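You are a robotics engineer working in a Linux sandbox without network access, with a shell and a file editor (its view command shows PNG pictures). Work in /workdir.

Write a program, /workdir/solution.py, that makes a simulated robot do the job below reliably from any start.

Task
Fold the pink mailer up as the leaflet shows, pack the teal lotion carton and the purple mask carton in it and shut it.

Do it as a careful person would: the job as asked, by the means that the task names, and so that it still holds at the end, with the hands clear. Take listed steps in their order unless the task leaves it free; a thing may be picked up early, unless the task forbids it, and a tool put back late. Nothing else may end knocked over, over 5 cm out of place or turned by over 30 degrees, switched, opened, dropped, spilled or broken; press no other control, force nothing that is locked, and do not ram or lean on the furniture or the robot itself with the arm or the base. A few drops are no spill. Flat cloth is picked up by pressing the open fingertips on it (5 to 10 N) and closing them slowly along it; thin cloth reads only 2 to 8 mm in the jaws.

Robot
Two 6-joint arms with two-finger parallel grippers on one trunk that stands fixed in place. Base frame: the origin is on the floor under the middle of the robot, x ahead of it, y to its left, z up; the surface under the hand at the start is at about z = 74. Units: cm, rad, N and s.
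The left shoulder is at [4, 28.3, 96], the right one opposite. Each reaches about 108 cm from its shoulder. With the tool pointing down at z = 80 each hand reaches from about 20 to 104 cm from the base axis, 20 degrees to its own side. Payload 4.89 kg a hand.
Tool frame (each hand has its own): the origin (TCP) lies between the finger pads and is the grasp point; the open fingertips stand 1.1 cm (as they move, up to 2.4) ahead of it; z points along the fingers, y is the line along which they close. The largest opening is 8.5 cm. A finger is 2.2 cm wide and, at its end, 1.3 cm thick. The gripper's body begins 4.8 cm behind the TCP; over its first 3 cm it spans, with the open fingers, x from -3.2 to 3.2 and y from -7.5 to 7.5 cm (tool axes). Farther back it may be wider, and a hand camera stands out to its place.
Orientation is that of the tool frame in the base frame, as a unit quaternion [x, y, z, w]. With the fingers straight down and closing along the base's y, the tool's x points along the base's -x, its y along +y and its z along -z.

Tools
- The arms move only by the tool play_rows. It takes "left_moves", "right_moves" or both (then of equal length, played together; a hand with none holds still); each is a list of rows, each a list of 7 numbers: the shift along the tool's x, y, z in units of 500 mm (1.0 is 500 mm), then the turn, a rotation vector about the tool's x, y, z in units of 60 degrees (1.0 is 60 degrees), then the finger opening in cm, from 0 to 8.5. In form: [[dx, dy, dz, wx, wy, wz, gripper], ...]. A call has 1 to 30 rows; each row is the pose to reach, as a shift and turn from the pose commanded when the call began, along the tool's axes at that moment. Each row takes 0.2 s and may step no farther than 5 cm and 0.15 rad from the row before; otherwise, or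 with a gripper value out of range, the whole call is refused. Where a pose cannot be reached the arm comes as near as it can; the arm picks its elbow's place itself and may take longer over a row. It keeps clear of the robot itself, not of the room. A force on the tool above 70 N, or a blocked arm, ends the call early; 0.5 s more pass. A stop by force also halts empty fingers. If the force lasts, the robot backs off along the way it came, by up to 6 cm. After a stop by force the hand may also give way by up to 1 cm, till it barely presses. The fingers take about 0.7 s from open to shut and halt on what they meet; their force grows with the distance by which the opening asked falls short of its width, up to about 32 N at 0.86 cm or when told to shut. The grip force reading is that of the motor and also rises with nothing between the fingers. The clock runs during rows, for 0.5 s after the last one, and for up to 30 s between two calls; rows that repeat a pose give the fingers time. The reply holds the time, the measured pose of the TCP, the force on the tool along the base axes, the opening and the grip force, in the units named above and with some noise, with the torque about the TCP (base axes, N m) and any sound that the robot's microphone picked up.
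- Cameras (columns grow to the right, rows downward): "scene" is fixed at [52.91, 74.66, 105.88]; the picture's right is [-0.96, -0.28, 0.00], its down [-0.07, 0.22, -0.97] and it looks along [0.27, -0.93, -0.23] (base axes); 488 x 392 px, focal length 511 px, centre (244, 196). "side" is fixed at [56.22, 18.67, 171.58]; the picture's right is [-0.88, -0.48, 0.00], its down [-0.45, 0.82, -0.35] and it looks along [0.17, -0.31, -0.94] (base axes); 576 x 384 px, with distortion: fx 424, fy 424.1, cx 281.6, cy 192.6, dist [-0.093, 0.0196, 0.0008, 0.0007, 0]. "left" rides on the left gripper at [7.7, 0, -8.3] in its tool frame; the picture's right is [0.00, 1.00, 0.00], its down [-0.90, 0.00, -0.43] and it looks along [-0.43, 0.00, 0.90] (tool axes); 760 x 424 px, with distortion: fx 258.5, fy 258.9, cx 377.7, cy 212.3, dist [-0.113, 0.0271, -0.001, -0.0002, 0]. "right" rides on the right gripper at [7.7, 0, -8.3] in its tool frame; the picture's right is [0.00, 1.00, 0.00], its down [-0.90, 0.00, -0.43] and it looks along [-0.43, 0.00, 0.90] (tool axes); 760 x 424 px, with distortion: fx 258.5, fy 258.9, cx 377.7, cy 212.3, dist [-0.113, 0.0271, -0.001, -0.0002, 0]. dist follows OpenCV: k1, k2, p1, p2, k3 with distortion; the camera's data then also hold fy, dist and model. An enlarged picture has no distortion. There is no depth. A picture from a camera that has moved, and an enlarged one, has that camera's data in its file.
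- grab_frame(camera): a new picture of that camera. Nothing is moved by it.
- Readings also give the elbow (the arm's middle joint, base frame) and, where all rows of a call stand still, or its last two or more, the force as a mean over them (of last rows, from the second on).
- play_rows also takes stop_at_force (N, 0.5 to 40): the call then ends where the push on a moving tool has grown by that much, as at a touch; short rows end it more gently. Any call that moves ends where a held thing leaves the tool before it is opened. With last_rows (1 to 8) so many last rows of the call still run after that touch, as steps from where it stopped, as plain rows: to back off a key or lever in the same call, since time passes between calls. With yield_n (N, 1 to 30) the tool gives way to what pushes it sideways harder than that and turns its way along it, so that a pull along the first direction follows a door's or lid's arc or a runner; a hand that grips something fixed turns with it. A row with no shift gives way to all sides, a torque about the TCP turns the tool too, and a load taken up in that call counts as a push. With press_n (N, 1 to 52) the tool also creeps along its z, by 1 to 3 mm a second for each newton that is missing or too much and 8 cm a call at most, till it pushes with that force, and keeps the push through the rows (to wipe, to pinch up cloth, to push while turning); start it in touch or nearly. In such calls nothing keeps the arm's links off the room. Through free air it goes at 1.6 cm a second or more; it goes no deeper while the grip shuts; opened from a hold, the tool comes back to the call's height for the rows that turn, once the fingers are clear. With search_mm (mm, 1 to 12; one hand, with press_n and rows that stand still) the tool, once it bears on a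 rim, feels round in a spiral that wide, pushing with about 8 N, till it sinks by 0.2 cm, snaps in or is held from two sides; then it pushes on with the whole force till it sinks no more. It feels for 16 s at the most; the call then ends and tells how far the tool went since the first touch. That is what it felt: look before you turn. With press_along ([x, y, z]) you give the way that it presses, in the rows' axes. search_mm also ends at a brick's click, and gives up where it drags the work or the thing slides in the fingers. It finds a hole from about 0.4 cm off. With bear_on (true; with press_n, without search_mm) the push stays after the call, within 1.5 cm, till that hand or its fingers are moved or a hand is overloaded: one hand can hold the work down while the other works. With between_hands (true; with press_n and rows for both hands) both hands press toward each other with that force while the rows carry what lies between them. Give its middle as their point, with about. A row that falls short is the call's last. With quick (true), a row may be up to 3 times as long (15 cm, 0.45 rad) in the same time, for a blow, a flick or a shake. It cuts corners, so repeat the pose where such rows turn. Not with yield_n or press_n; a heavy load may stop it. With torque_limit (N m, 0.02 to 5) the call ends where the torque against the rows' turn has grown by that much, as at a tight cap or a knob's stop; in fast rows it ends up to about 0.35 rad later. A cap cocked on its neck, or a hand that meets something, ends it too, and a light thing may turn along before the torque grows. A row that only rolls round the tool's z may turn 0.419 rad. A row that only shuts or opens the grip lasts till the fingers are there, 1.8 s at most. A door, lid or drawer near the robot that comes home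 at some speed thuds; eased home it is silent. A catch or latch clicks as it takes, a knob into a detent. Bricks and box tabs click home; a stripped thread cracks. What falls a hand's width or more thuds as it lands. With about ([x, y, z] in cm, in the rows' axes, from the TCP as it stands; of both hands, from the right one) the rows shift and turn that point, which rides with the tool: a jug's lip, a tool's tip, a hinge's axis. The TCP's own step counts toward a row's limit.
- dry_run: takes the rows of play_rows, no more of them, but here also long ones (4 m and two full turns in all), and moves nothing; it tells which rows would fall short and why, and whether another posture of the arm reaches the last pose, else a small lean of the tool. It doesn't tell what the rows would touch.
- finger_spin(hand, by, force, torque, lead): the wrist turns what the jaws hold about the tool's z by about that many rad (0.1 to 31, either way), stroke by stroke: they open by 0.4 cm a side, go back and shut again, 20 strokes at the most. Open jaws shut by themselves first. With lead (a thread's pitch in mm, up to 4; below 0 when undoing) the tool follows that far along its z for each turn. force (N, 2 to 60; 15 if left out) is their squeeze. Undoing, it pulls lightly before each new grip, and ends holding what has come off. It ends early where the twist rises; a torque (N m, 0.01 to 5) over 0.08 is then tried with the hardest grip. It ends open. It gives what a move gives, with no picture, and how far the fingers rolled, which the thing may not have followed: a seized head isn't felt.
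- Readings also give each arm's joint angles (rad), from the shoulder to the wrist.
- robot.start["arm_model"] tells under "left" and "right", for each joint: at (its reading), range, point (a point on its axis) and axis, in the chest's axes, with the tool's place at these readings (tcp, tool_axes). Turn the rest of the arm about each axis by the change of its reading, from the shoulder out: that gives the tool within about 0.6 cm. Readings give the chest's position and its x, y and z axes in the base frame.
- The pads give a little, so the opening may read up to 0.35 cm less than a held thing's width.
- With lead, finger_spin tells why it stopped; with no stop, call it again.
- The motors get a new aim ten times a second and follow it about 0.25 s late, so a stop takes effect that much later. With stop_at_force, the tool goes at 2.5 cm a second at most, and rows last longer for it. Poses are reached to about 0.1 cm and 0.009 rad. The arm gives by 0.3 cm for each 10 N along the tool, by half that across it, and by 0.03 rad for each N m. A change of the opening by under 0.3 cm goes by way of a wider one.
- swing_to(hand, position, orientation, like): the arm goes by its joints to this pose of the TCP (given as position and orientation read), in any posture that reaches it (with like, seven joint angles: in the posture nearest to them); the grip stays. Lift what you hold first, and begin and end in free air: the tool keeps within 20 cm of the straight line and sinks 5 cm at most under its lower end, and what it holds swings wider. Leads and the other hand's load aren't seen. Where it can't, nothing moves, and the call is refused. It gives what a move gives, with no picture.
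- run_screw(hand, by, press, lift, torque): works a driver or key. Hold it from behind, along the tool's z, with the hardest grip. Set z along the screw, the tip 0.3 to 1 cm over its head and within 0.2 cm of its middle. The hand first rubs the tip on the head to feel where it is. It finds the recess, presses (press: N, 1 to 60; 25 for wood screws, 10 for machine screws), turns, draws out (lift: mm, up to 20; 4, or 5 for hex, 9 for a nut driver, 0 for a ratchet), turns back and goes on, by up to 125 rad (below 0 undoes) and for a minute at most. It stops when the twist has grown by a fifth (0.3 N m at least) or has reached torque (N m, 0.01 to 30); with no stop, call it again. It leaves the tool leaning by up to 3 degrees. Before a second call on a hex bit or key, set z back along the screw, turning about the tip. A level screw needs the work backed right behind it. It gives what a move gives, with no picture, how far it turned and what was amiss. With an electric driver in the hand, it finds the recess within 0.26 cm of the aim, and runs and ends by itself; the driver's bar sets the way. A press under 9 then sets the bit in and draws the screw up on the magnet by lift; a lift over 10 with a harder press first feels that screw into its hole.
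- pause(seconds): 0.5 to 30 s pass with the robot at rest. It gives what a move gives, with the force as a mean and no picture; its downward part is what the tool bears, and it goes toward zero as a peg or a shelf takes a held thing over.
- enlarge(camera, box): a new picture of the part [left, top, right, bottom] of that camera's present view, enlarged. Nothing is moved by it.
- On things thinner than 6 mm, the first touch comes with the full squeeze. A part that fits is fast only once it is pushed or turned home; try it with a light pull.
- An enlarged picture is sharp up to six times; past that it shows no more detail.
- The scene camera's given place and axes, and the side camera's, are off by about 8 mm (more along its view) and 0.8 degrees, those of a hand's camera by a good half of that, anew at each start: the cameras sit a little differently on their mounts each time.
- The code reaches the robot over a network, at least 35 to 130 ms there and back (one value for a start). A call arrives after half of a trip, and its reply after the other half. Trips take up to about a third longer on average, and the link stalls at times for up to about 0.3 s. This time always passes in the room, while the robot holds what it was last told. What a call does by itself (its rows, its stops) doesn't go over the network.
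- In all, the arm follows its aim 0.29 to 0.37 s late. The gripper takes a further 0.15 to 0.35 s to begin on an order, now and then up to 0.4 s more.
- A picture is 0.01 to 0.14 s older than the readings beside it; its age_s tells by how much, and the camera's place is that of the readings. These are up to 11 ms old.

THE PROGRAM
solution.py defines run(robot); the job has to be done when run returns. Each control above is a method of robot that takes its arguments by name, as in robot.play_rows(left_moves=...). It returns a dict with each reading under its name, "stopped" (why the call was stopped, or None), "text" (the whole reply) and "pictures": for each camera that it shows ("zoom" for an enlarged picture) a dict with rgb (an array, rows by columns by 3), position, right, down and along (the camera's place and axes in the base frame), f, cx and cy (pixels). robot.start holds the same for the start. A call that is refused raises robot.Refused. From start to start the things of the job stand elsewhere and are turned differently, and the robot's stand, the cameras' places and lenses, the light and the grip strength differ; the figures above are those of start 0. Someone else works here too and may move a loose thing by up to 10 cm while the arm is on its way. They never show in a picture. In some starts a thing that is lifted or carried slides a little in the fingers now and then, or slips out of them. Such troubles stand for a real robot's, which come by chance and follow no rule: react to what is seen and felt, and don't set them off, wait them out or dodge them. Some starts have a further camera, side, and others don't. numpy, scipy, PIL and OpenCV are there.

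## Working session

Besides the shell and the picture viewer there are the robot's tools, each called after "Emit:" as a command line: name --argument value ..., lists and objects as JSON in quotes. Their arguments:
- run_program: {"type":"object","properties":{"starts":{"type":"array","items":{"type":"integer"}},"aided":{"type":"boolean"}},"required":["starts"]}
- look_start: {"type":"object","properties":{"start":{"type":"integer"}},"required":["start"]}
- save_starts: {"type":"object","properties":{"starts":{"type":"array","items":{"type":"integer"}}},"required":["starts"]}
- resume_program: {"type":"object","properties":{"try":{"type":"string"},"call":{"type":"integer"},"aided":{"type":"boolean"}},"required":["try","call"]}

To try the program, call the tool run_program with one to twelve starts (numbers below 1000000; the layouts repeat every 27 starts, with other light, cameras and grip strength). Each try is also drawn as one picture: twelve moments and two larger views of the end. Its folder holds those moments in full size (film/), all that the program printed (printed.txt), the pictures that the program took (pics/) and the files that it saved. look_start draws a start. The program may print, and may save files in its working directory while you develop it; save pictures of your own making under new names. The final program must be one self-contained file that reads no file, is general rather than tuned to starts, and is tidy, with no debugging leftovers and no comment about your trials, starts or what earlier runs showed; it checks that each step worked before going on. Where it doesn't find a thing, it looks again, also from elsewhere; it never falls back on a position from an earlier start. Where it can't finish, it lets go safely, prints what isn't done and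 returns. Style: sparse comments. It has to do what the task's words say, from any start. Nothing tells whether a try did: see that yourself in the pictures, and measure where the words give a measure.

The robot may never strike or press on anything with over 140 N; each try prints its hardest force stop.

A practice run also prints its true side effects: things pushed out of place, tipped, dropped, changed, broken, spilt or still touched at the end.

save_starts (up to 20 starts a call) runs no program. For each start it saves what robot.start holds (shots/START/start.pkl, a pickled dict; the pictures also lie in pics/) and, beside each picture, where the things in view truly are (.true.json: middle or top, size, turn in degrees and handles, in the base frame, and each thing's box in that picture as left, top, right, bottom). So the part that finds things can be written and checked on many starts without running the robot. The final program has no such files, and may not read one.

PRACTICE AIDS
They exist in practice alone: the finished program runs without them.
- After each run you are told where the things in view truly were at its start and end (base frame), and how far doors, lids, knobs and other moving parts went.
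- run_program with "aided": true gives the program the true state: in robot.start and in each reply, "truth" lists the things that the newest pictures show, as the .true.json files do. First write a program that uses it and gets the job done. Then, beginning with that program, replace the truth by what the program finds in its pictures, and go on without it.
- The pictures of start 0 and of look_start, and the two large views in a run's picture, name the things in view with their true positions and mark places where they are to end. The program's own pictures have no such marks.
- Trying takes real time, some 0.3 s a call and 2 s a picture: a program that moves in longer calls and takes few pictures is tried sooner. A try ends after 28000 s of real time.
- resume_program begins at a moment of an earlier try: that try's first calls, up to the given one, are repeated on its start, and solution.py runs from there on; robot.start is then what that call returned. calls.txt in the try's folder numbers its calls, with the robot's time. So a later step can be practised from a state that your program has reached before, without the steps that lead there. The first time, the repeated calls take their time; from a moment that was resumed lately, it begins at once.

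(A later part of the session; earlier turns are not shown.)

```bash
cd /workdir; sed -n 1,480p dev/job.py
```

```text
SURVEY = [((22, 62, 37), (-90, 10, 0)), ((22, 76, 34), (0, 0, 90)), ((22, 76, 34), (0, 0, -90))]
SECOND_SURVEY = [((36, 60, 40), (-90, 15, 0)), ((13, 64, 41), (-90, 15, 0)), ((34, 72, 37), (0, 0, 90))]
PRESS_POINTS = [(18.5, 0), (-18.5, 0), (12, 0), (-12, 0), (0, -8.5), (6, -8.5), (-6, -8.5), (0, 23.5),
                (5, 18.5), (-5, 18.5), (0, 13), (6, 8), (-6, 8), (6, 0), (-6, 0)]
MIDDLE = (0, 4.5, 0)
HANDLES = {'front': 4.5, 'flap': 3, 'left inner': .5, 'right inner': .5}
STOP_REACH = 87
TMAX = 330
FREE = {'x': 9, 'y': 9, 'yaw': 20}
ROLLED = {'outer': 90, 'top': 84, 'inner': 96, 'front ear': 90, 'back ear': 90}
LIDS = [{'lid': a, 'flap': b} for a, b in ((90, 88), (0, 45), (30, 50), (58, 65), (0, 0), (25, 0), (55, 0))]


def flap_crease(lid):
    return vec(5.3 - 9.96 * sin(lid), 6.22 + 9.96 * cos(lid))


def on_wall(frame, out, up, tilt, grip=SHUT):
    """Pose with the jaws astride a wall that stands at this tilt on the frame's x axis."""
    return (*tip(frame.at(0, -out, up), frame.tool(-90, 90 - tilt, 90))[:2], grip)


def within_reach(side, p):
    return np.hypot(p[0] - 4, p[1] + 28.3 * side) < 91


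def on_side(side, angles):
    return {f'{HAND[side]} {part}': angle for part, angle in angles.items()}


def looseness(state):
    """How far each entry of the mailer's state may be from what is expected."""
    spread = dict(FREE)
    for wall in ('front', 'back'):
        if state.get(wall):
            spread[wall] = 8
            spread.update({f'{h} {wall} ear': 12 for h in HANDS if not state.get(h + ' outer')})
    if state.get('back'):
        spread.update({part: 12 if abs(state.get(part, 0)) > 20 else 2 for part in ('lid', 'flap', 'left wing', 'right wing')})
    spread.update({h + ' outer': 4 for h in HANDS if state.get(h + ' outer')})
    spread.update({h + ' inner': 10 for h in HANDS if state.get(h + ' inner') and not state.get(h + ' outer')})
    return spread


def near(a, b, distance, angle):
    return np.linalg.norm((a.origin - b.origin)[:2]) < distance and abs(wrap(a.yaw - b.yaw)) < angle


class Job:
    def __init__(self, robot):
        self.robot, self.arms = robot, Arms(robot)
        self.cameras = {h: Camera() for h in HANDS}
        self.top, self.cartons, self.strength = 74., {}, 50
        self.spot = self.mailer = self.leaflet = self.taken = None

    # Looking

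    def look(self, *hands):
        return [View(self.robot.grab_frame(camera=h)['pictures'][h], self.cameras[h]) for h in hands or HANDS]

    def tour(self, stops):
        views, floor = [], Place([0, 0, self.top])
        for point, lean in stops:
            self.arms.both(*([tip(floor.on(side).at(*point), floor.on(side).tool(*lean))] for side in HAND), step=4.5, settle=2)
            views += self.look()
        return views

    def survey(self):
        """Find the blank, calibrate both hand cameras on its outline, then find the rest."""
        anywhere = {'x': 78, 'y': 0, 'z': self.top, 'yaw': 0}
        for stops in (SURVEY, SECOND_SURVEY, SURVEY):
            views = self.tour(stops)
            for camera in self.cameras.values():
                camera.mount = np.zeros(6)
            guess = search(MAILER, views, anywhere, np.arange(52, 102, 2.5), np.arange(-40, 41, 2.5), np.arange(0, 360, 10))
            self.mailer, quality = fit(MAILER, views, guess, FREE, calibrate=True)
            self.edge = table_edge(views, self.top)
            if quality > .65 and self.edge:
                break
        else:
            raise Trouble('the flat mailer or the table edge is not found')
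        self.see_leaflet(views)
        self.home = self.leaflet
        known = Plan.cover(MAILER, self.mailer)
        for carton in (TEAL, PURPLE):
            self.cartons[carton] = anywhere
            self.find_carton(carton, views)
            known |= Plan.cover(carton, self.cartons[carton])
        self.clutter = Plan.clutter(views, self.top, known) & (Plan.x > self.edge + 1)
        blocked = Plan.y[self.clutter & (Plan.x < self.edge + 28) & (Plan.distance(known) > 4)]
        right, left = blocked[blocked < -15].max(initial=-75), blocked[blocked > 15].min(initial=75)
        centre = np.clip(0, right + 41, left - 41) if left - right > 82 else (left + right) / 2
        self.spot = Place([self.edge + 7.6, centre, self.top], -90)
        self.reversed = Place([max(self.edge + 12.5, 72.5), centre, self.top], 90)

    def see_leaflet(self, views):
        guess = self.leaflet or {'x': self.edge + 43, 'y': 0, 'z': self.top, 'yaw': -90}
        xs, ys = (np.arange(-r, r + 1, 1.5) for r in ((12, 12) if self.leaflet else (19.5, 42)))
        guess = search(LEAFLET, views, guess, guess['x'] + xs, guess['y'] + ys, np.arange(-135, -44, 5))
        found, quality = fit(LEAFLET, views, guess, FREE)
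        if quality > .5:
            self.leaflet = found
        return quality > .5

    def see_carton(self, carton, views, radius):
        state = self.cartons[carton]
        for wide in (False, True):
            if wide:
                xs, ys = (np.arange(max(state[k] - radius, a), min(state[k] + radius, b), 1.5) for k, a, b in (('x', 50, 112), ('y', -62, 62)))
                state = search(carton, views, state, xs, ys, np.arange(0, 180, 15))
            found, quality = fit(carton, views, state, FREE, reaches=(9, 6, 4, 3, 3))
            if quality > .45 and agreement(carton, views, found) > 9:
                self.cartons[carton] = found
                return True
        return False

    def find_carton(self, carton, views):
        if not (self.see_carton(carton, views, 70) or any(self.see_carton(carton, self.tour(s), 70) for s in (SECOND_SURVEY, SURVEY))):
            raise Trouble(f'the {carton.name} is not found')

    def see_mailer(self, views, options=({},), radius=14, good=.55):
        """Fit each set of crease angles and keep the one that the pictures bear out, the first if in doubt."""
        for wide in (False, True):
            fits = []
            for option in options:
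                guess = {**self.mailer, **option}
                if wide:
                    steps = np.arange(-radius, radius + 1, 2.)
                    guess = search(MAILER, views, guess, guess['x'] + steps, guess['y'] + steps, guess['yaw'] + np.arange(-48, 49, 6))
                state, quality = fit(MAILER, views, guess, looseness(guess))
                fits.append((agreement(MAILER, views, state) + 4 * (not fits), quality, state))
            _, quality, state = max(fits, key=lambda f: f[0])
            if quality > good:
                self.mailer = state
                return True
        return False

    def locate(self, *options):
        """Stand by and find the mailer; from elsewhere if that fails."""
        self.stand_by()
        self.views = self.look()
        if not self.see_mailer(self.views, options or ({},)):
            self.views = self.tour(SECOND_SURVEY)
            self.stand_by()
            if not self.see_mailer(self.views, options or ({},), 24):
                raise Trouble('the mailer is not found in the shape expected')
        return place_of(self.mailer)

    def confirm(self, *hands):
        """The mailer's place once it is held; it must not have been moved since the last look."""
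        before = place_of(self.mailer)
        if not self.see_mailer(self.look(*hands)):
            return before
        if not near(before, place_of(self.mailer), 1.6, 6):
            raise Trouble('the mailer has moved')
        return place_of(self.mailer)

    def glance(self, side, *options):
        """Look with one hand while the other holds on."""
        self.stand_by(side)
        if not self.see_mailer(self.look(HAND[side]), options):
            raise Trouble('the mailer is not seen')

    # Common moves

    def stand_by(self, *sides):
        frames = [self.spot.on(side) for side in sides or HAND]
        self.arms.rest({HAND[f.side]: [tip(f.at(25, -8, 22), f.tool(-20, 25))] for f in frames})

    def retreat(self):
        """Put back what was taken, let go and back both hands out along their fingers, then up."""
        arms = self.arms
        if self.taken and arms.opening(self.taken[0]) > 2.5:
            hand, pose = self.taken
            rise = max(self.top + 11 - arms.aim[hand][0][2], 0)
            arms.move({hand: [shifted(arms.aim[hand], rise * UP), shifted(pose, 10 * UP), shifted(pose, 1.5 * UP)]}, step=2)
            arms.touch(hand, pose)
        self.taken = None
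        for hand in sorted(HANDS, key=lambda h: -arms.aim[h][0][2]):
            p, R = arms.pose(hand)
            arms.aim[hand] = p, R, arms.aim[hand][2]
            if .1 < arms.opening(hand) < 6:
                arms.move({hand: [(p, R, max(arms.opening(hand) + 1, 2.5))]}, settle=2)
            out = backed(arms.aim[hand], 7)
            arms.move({hand: [out, shifted(out, UP * np.clip(self.top + 26 - out[0][2], 0, 16))]}, step=2)

    def persist(self, what, step, done, tries=3):
        for _ in range(tries):
            try:
                step()
            except Trouble as trouble:
                print(f'{what}: {trouble}')
                self.retreat()
            if done():
                return
        raise Trouble(f'could not {what}')

    # Cartons

    def grasps(self, carton, state, leans):
        for lean in leans:
            for yaw in sorted((wrap(state['yaw']), wrap(state['yaw'] + 180)), key=abs):
                for side in sorted(HAND, key=lambda s: s * state['y']):
                    if abs(yaw) < 125:
                        yield HAND[side], yaw, lean

    def grasp_pose(self, carton, state, yaw, lean):
        frame = place_of({**state, 'yaw': yaw - 90})
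        return tip(frame.at(0, -max(lean - 15, 0) / 8, .35 + 1.1 * sin(lean)), frame.tool(-90, lean), carton.width)

    def choose_grasp(self, carton, state, leans):
        for hand, yaw, lean in self.grasps(carton, state, leans):
            pose = self.grasp_pose(carton, state, yaw, lean)
            if self.arms.reaches(hand, shifted(pose, 9 * UP), pose):
                return hand, yaw, lean

    def pick(self, carton, leans):
        """Take the carton across its width; gives the hand and the tool's lean."""
        arms, wide = self.arms, min(carton.width + 3, OPEN)
        state = self.cartons[carton]
        grasp = self.choose_grasp(carton, state, leans)
        if not grasp:
            raise Trouble(f'the {carton.name} is out of reach')
        hand, yaw, lean = grasp
        pose = (*self.grasp_pose(carton, state, yaw, lean)[:2], wide)
        arms.go(hand, shifted(pose, UP * 20 - 5 * vec(1, 0, 0)), shifted(pose, 9 * UP), settle=2)
        self.see_carton(carton, self.look(hand), 14)
        now = self.cartons[carton]
        yaw += (now['yaw'] - yaw + 90) % 180 - 90
        if np.hypot(now['x'] - state['x'], now['y'] - state['y']) > 2 or abs(yaw - grasp[1]) > 15:
            raise Trouble(f'the {carton.name} has moved')
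        pose = (*self.grasp_pose(carton, now, yaw, lean)[:2], wide)
        arms.go(hand, shifted(pose, 3 * UP), step=2.5)
        arms.ease(hand, pose)
        if abs(arms.grip(hand, carton.width - 1) - carton.width) > .55:
            arms.grip(hand, wide)
            raise Trouble(f'the {carton.name} is not in the fingers')
        self.taken = hand, arms.aim[hand]
        arms.shift(hand, 3.5 * UP, step=1.5, carrying=True)
        return hand, lean

    def work_zone(self):
        """Table cells over which the blank and the fingers will pass."""
        x, y = Plan.x - self.edge, Plan.y - self.spot.origin[1]
        zone = (np.abs(y) < 36) & (x < 12) | (np.hypot(x - 9.5, y) < 24.5)
        blank = place_of(self.mailer)
        for _ in range(8):
            way = self.plan_stroke(blank, self.reversed)[0]
            for blank in way:
                zone |= Plan.cover(MAILER, state_of(blank))
            if near(blank, self.reversed, 1, 2):
                break
        return zone

    def park(self, carton, zone):
        arms, state = self.arms, self.cartons[carton]
        room = np.minimum(Plan.distance(zone) - 1.5, Plan.distance(self.clutter) - 5.5)
        if self.leaflet:
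            x, y = Plan.local(place_of(self.leaflet))
            room = np.minimum(room, np.maximum(np.abs(x) - LEAFLET.width / 2, -y) - 10)
        for other in set(self.cartons) - {carton}:
            room = np.minimum(room, Plan.distance(Plan.cover(other, self.cartons[other])) - 4)
        spots = [{**state, 'x': self.edge + x, 'y': y, 'yaw': 0} for x in range(12, 27, 2) for y in range(-58, 59, 2)]
        spots.sort(key=lambda s: np.hypot(s['x'] - state['x'], s['y'] - state['y']) - 30 * min(room[Plan.cover(carton, s)].min(), 0))
        hand, lean = self.pick(carton, (carton.lean, 20, 30))
        spot = next((s for s in spots[:12] if arms.reaches(hand, self.grasp_pose(carton, s, 0, min(lean, carton.lean)))), spots[0])
        pose = (*self.grasp_pose(carton, spot, 0, lean)[:2], arms.aim[hand][2])
        arms.go(hand, shifted(pose, 3.5 * UP), shifted(pose, 1.5 * UP), step=2.5, carrying=True)
        arms.touch(hand, pose)
        self.cartons[carton], self.taken = spot, None
        arms.grip(hand, carton.width + 2)
        arms.shift(hand, 14 * UP)

    def clear_way(self, swept=None):
        """Move aside each carton in the swept cells; without them, each that is in the way or too far off for packing."""
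        for carton in self.cartons:
            def clear():
                state = self.cartons[carton]
                if swept is not None:
                    return not swept[Plan.cover(carton, state)].any()
                return (Plan.distance(self.work_zone())[Plan.cover(carton, state)].min() > .5
                        and self.choose_grasp(carton, state, [carton.lean]))

            def move():
                self.park(carton, self.work_zone() | (False if swept is None else swept))

            def moved():
                self.locate()
                self.see_leaflet(self.views)
                self.find_carton(carton, self.views)
                return clear()

            if not clear():
                self.persist(f'move the {carton.name} aside', move, moved, 4)

    def put_in(self, carton):
        """The teal carton goes on the floor against the back wall, the purple one across it."""
        arms = self.arms
        hand, _ = self.pick(carton, [carton.lean])
        side, grip = -1 if hand == 'left' else 1, arms.aim[hand][2]
        y, z, lean, roll = (.4, .78, 10, 0) if carton is TEAL else (-.5, 4.1, 20, 90)

        def at(frame, x, y, z):
            return (*tip(frame.at(x, y, z), frame.tool(-90, lean, roll), carton.width)[:2], grip)

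        frame = place_of(self.mailer).on(side)
        arms.go(hand, at(frame, 23, -1, 4.5), at(frame, 17, -1, 8.3), step=2.5, settle=2, carrying=True)
        self.see_mailer(self.look(HAND[-side]))
        frame = place_of(self.mailer).on(side)
        arms.go(hand, at(frame, 17, -1, 8.3), at(frame, 0, -1, 8.3), at(frame, 0, y, 7.8), step=2, carrying=True)
        arms.touch(hand, at(frame, 0, y, z), step=.6)
        if arms.pose(hand)[0][2] > at(frame, 0, y, z + .9)[0][2]:
            raise Trouble(f'the {carton.name} does not go in')
        self.taken = None
        arms.grip(hand, carton.width + 1)
        arms.go(hand, backed(arms.aim[hand], 2), backed(arms.aim[hand], 12), step=2)

    def is_inside(self, carton, box):
        frame = box.on(-1 if box.origin[1] > 0 else 1)
        hand = HAND[frame.side]
        self.arms.go(hand, tip(frame.at(2, 1, 26), frame.tool(-90, 10)), settle=2)
        view, = self.look(hand)
        self.stand_by(frame.side)
        x, y = np.meshgrid(np.arange(-7.75, 8, .5), np.arange(-4.75, 5, .5))
        opening = box.origin + np.dstack([x, y, 0 * x + 6.2]) @ box.axes.T
        return sample(view.colours[carton.colour][0], view.project(opening)).sum() / 4 > 6

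    def pack(self, carton):
        def packed():
            if self.is_inside(carton, self.locate()):
                return True
            self.find_carton(carton, self.views)

        self.see_carton(carton, self.views, 14)
        self.persist(f'pack the {carton.name}', lambda: self.put_in(carton), packed, 4)
        del self.cartons[carton]

    # Freeing the blank from the leaflet's stand

    def catch(self, beyond=-.5):
        """Where along the stand the blank reaches under it, and how deep."""
        if self.leaflet:
            x, y, _ = place_of(self.leaflet).local(MAILER.rim(self.mailer)).T
            under = (np.abs(x) < LEAFLET.width / 2) & (y > beyond)
            if under.any():
                depth = y[under].max()
                ends = x[under & (y > min(.2, depth - .1)) & ((y < 1.2) | (np.abs(x) > LEAFLET.width / 2 - .7))]
                return (ends.min() + ends.max()) / 2 if len(ends) else x[under].mean(), depth

    def catch_point(self):
        return place_of(self.leaflet).at(self.catch()[0], 0, 0)

    def crease(self, wall):
        """Frame on the middle of a wall's crease, its y pointing into the blank."""
        blank, (_, point, (x, y), _) = place_of(self.mailer), PANELS[wall]
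        return Place(blank.at(*point, CARD / 2), blank.yaw + np.degrees(np.arctan2(x, -y)))

    def far_wall(self):
        def merit(crease):
            return crease.dir(0, 1, 0) @ (unit(self.catch_point() - crease.origin) + vec(.5, 0, 0))

        return max(HANDLES, key=lambda wall: merit(self.crease(wall)))

    def skew(self, wall):
        return wrap(self.crease(wall).yaw - self.leaflet['yaw'])

    def handle(self, wall):
        """Point of the crease from which a pull also turns the blank square to the stand."""
        crease = self.crease(wall)
        return Place(crease.at(np.sign(self.skew(wall)) * HANDLES[wall], 0, 0), crease.yaw)

    def see_both(self):
        self.locate()
        return self.see_leaflet(self.views) or self.see_leaflet(self.tour(SURVEY[:1]))

    def draw_out(self, wall):
        """Slide the blank, and the stand with it, until the wall overhangs the table."""
        for extra in range(2, 8):
            handle, blank = self.handle(wall), place_of(self.mailer)
            draw = handle.at(0, -2.4, 0)[0] + abs(handle.dir(1.1, 0, 0)[0]) + .5 - self.edge
            _log('  NOTE draw', wall, round(draw, 1))
            if draw < 0:
                return
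            self.slide(Place(blank.origin - vec(1.05 * draw + extra, 0, 0), blank.yaw), exact=False)
            self.leaflet['x'] += (self.mailer['x'] - blank.origin[0]) / 2
            if not self.see_both():
                raise Trouble('the leaflet is not seen')
            if not self.catch():
                return
        raise Trouble('the blank does not slide')

    def take_wall(self, wall, side):
        """Bend the overhanging wall upright and seat the fingertips in its crease, where it cannot pull out."""
        arms, hand = self.arms, HAND[side]
        frame, then, origin = self.handle(wall).on(side), arms.last['time'], self.crease(wall).origin
        arms.go(hand, shifted(on_wall(frame, 3, .2, 50, OPEN), 9 * UP), settle=1)
        self.see_mailer(self.look())
        moved = self.crease(wall).origin - origin
        if np.linalg.norm(moved) > 5:
            raise Trouble('the mailer has moved')
        moved *= 1 + 4.5 / (arms.last['time'] - then + 1)
        frame = Place(frame.origin + moved, self.crease(wall).yaw, side)
        _log('  NOTE lead', moved.round(1))
        out = max(.4, (frame.origin[0] + abs(frame.dir(1.1, 0, 0)[0]) + .4 - self.edge) / frame.dir(0, 1, 0)[0] - 3)
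        arms.go(hand, on_wall(frame, 3, .2, 50, OPEN))
        arms.go(hand, on_wall(frame, out, .2, 50, OPEN), on_wall(frame, .6, 1.5, 50, 7.5), on_wall(frame, 1.4, 2, 50), step=.7, settle=2)
        arms.grip(hand, SHUT)
        seat = Place(np.maximum(frame.origin, [self.edge + 2.5, -99, 0]), frame.yaw, side)
        arms.go(hand, on_wall(frame, 0, 3.4, 90), on_wall(seat, 0, 3.4, 90), step=1, turn=.1)
        self.pinch(hand)
        arms.go(hand, on_wall(seat, 0, 3.4, 90, .9), on_wall(seat, 0, 3.4, 90, .9), on_wall(seat, 0, -.15, 90, .9), step=.5, settle=2)
        self.pinch(hand)
        arms.go(hand, on_wall(seat, 0, .3, 100), turn=.1)
        self.mailer[wall] = 100
        self.move_along(seat.origin - self.handle(wall).origin)

    def move_along(self, shift):
        for state in (self.mailer, self.leaflet):
            state.update(x=state['x'] + shift[0], y=state['y'] + shift[1])

    def regrip(self, frame):
        arms, hand = self.arms, HAND[frame.side]
        across = frame.local(arms.fingertips(hand))[0]
        wide = on_wall(frame, .7, .6, 85, 8)
        arms.go(hand, shifted(wide, frame.dir(across, 0, 0)), settle=3)
        arms.go(hand, wide, on_wall(frame, 0, .2, 90), step=1.5, settle=1)
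        self.pinch(hand)
        arms.go(hand, on_wall(frame, 0, .3, 100), turn=.1)

    def on_board(self, leaflet, along, R, grip=SHUT, height=2.):
        """Pose with the fingertips against the foot of the leaflet's board."""
        board, slope = place_of(leaflet), LEAFLET.slope
        point = board.at(along, height * cos(slope), .4 + height * sin(slope))
        return against(point, board.dir(0, -sin(slope), cos(slope)), R, grip)

    def set_stop(self, wall, side):
        """Both open fingertips stand against the board, so far beside the catch that the pull has a lever."""
        arms, hand, skew = self.arms, HAND[side], self.skew(wall)
        x, y, _ = place_of(self.leaflet).local(arms.fingertips(HAND[-side]))
        slant = np.clip(np.sign(skew) * 20 - skew, -18, 18)
        along = np.clip(x - y * np.tan(np.radians(slant)) + 3.5 * np.sign(skew), -15.5, 15.5)
        shift = vec(STOP_REACH - place_of(self.leaflet).at(along, 0, 0)[0], 0, 0)
        arms.shift(HAND[-side], shift, step=1.5)
        self.move_along(shift)
        board = place_of(self.leaflet)
        normal = board.dir(0, -sin(LEAFLET.slope), cos(LEAFLET.slope))
        stop = self.on_board(self.leaflet, along, rotv(normal * np.radians(-22 * side)) @ board.tool(-90, 6), OPEN, 3)
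        arms.go(hand, shifted(stop, board.dir(0, -2.5, 3)), shifted(stop, board.dir(0, -2, 0)))
        arms.touch(hand, shifted(stop, board.dir(0, 2, 0)), newtons=6, step=.5)
        way = unit((arms.fingertips(HAND[-side]) - board.at(along - 3.5 * np.sign(skew), 0, 0)) * [1, 1, 0])
        _log('  NOTE stop', round(along, 1), 'lever', round(np.cross(way, self.catch_point() - arms.fingertips(HAND[-side]))[2], 1))
        return way

    def strain(self, hand, way):
        """Pull as hard as the jaws hold, for as long as the card gives."""
        arms = self.arms
        start, until, newtons, gone = arms.aim[hand], arms.last['time'] + 60, 20, 0
        along = [float(v) for v in way @ start[1]]
        t0, out = arms.last['time'], []
        while arms.last['time'] < until:
            stopped = arms.move({hand: [arms.aim[hand]]}, settle=7 if newtons < self.strength else 24, press_n=newtons, press_along=along, bear_on=True)
            before, gone = gone, (arms.pose(hand)[0] - start[0]) @ way
            oth = HAND[1 if hand == 'left' else -1]
            out.append(f"t{arms.last['time'] - t0:.0f} {gone:.2f} A{-arms.force(hand) @ way:.0f},{arms.force(hand) @ start[1][:, 0]:.0f} g{arms.opening(hand):.2f} M{arms.last[hand + '_moment'][2]:.1f} B{arms.force(oth)[2]:.0f}")
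            if arms.opening(hand) > .8:
                self.strength = max(min(newtons, self.strength) - 5, 30)
            if stopped or not .1 < arms.opening(hand) < 1.2 or gone > 7 or abs(gone - before) < .06 or abs(arms.last[hand + '_moment'][2]) > .7:
                break
            newtons = min(newtons + (12 if newtons < 30 else 6), self.strength)
        _log('  TIP', ' | '.join(out), stopped or '')

    def watch(self, side):
        """Ease off and look at blank and stand while this side's hand holds the wall."""
        arms, hand, other = self.arms, HAND[side], HAND[-side]
        board = place_of(self.leaflet).on(-side)
        high = tip(board.at(10 - side * self.catch()[0], -13, 18), board.tool(-45, 25), OPEN)
        way = [backed(arms.aim[other], 4), high] if arms.opening(other) > 6 else [high]
        arms.rest({hand: [shifted(arms.aim[hand], .3 * board.dir(0, 1, 0))], other: way})
```

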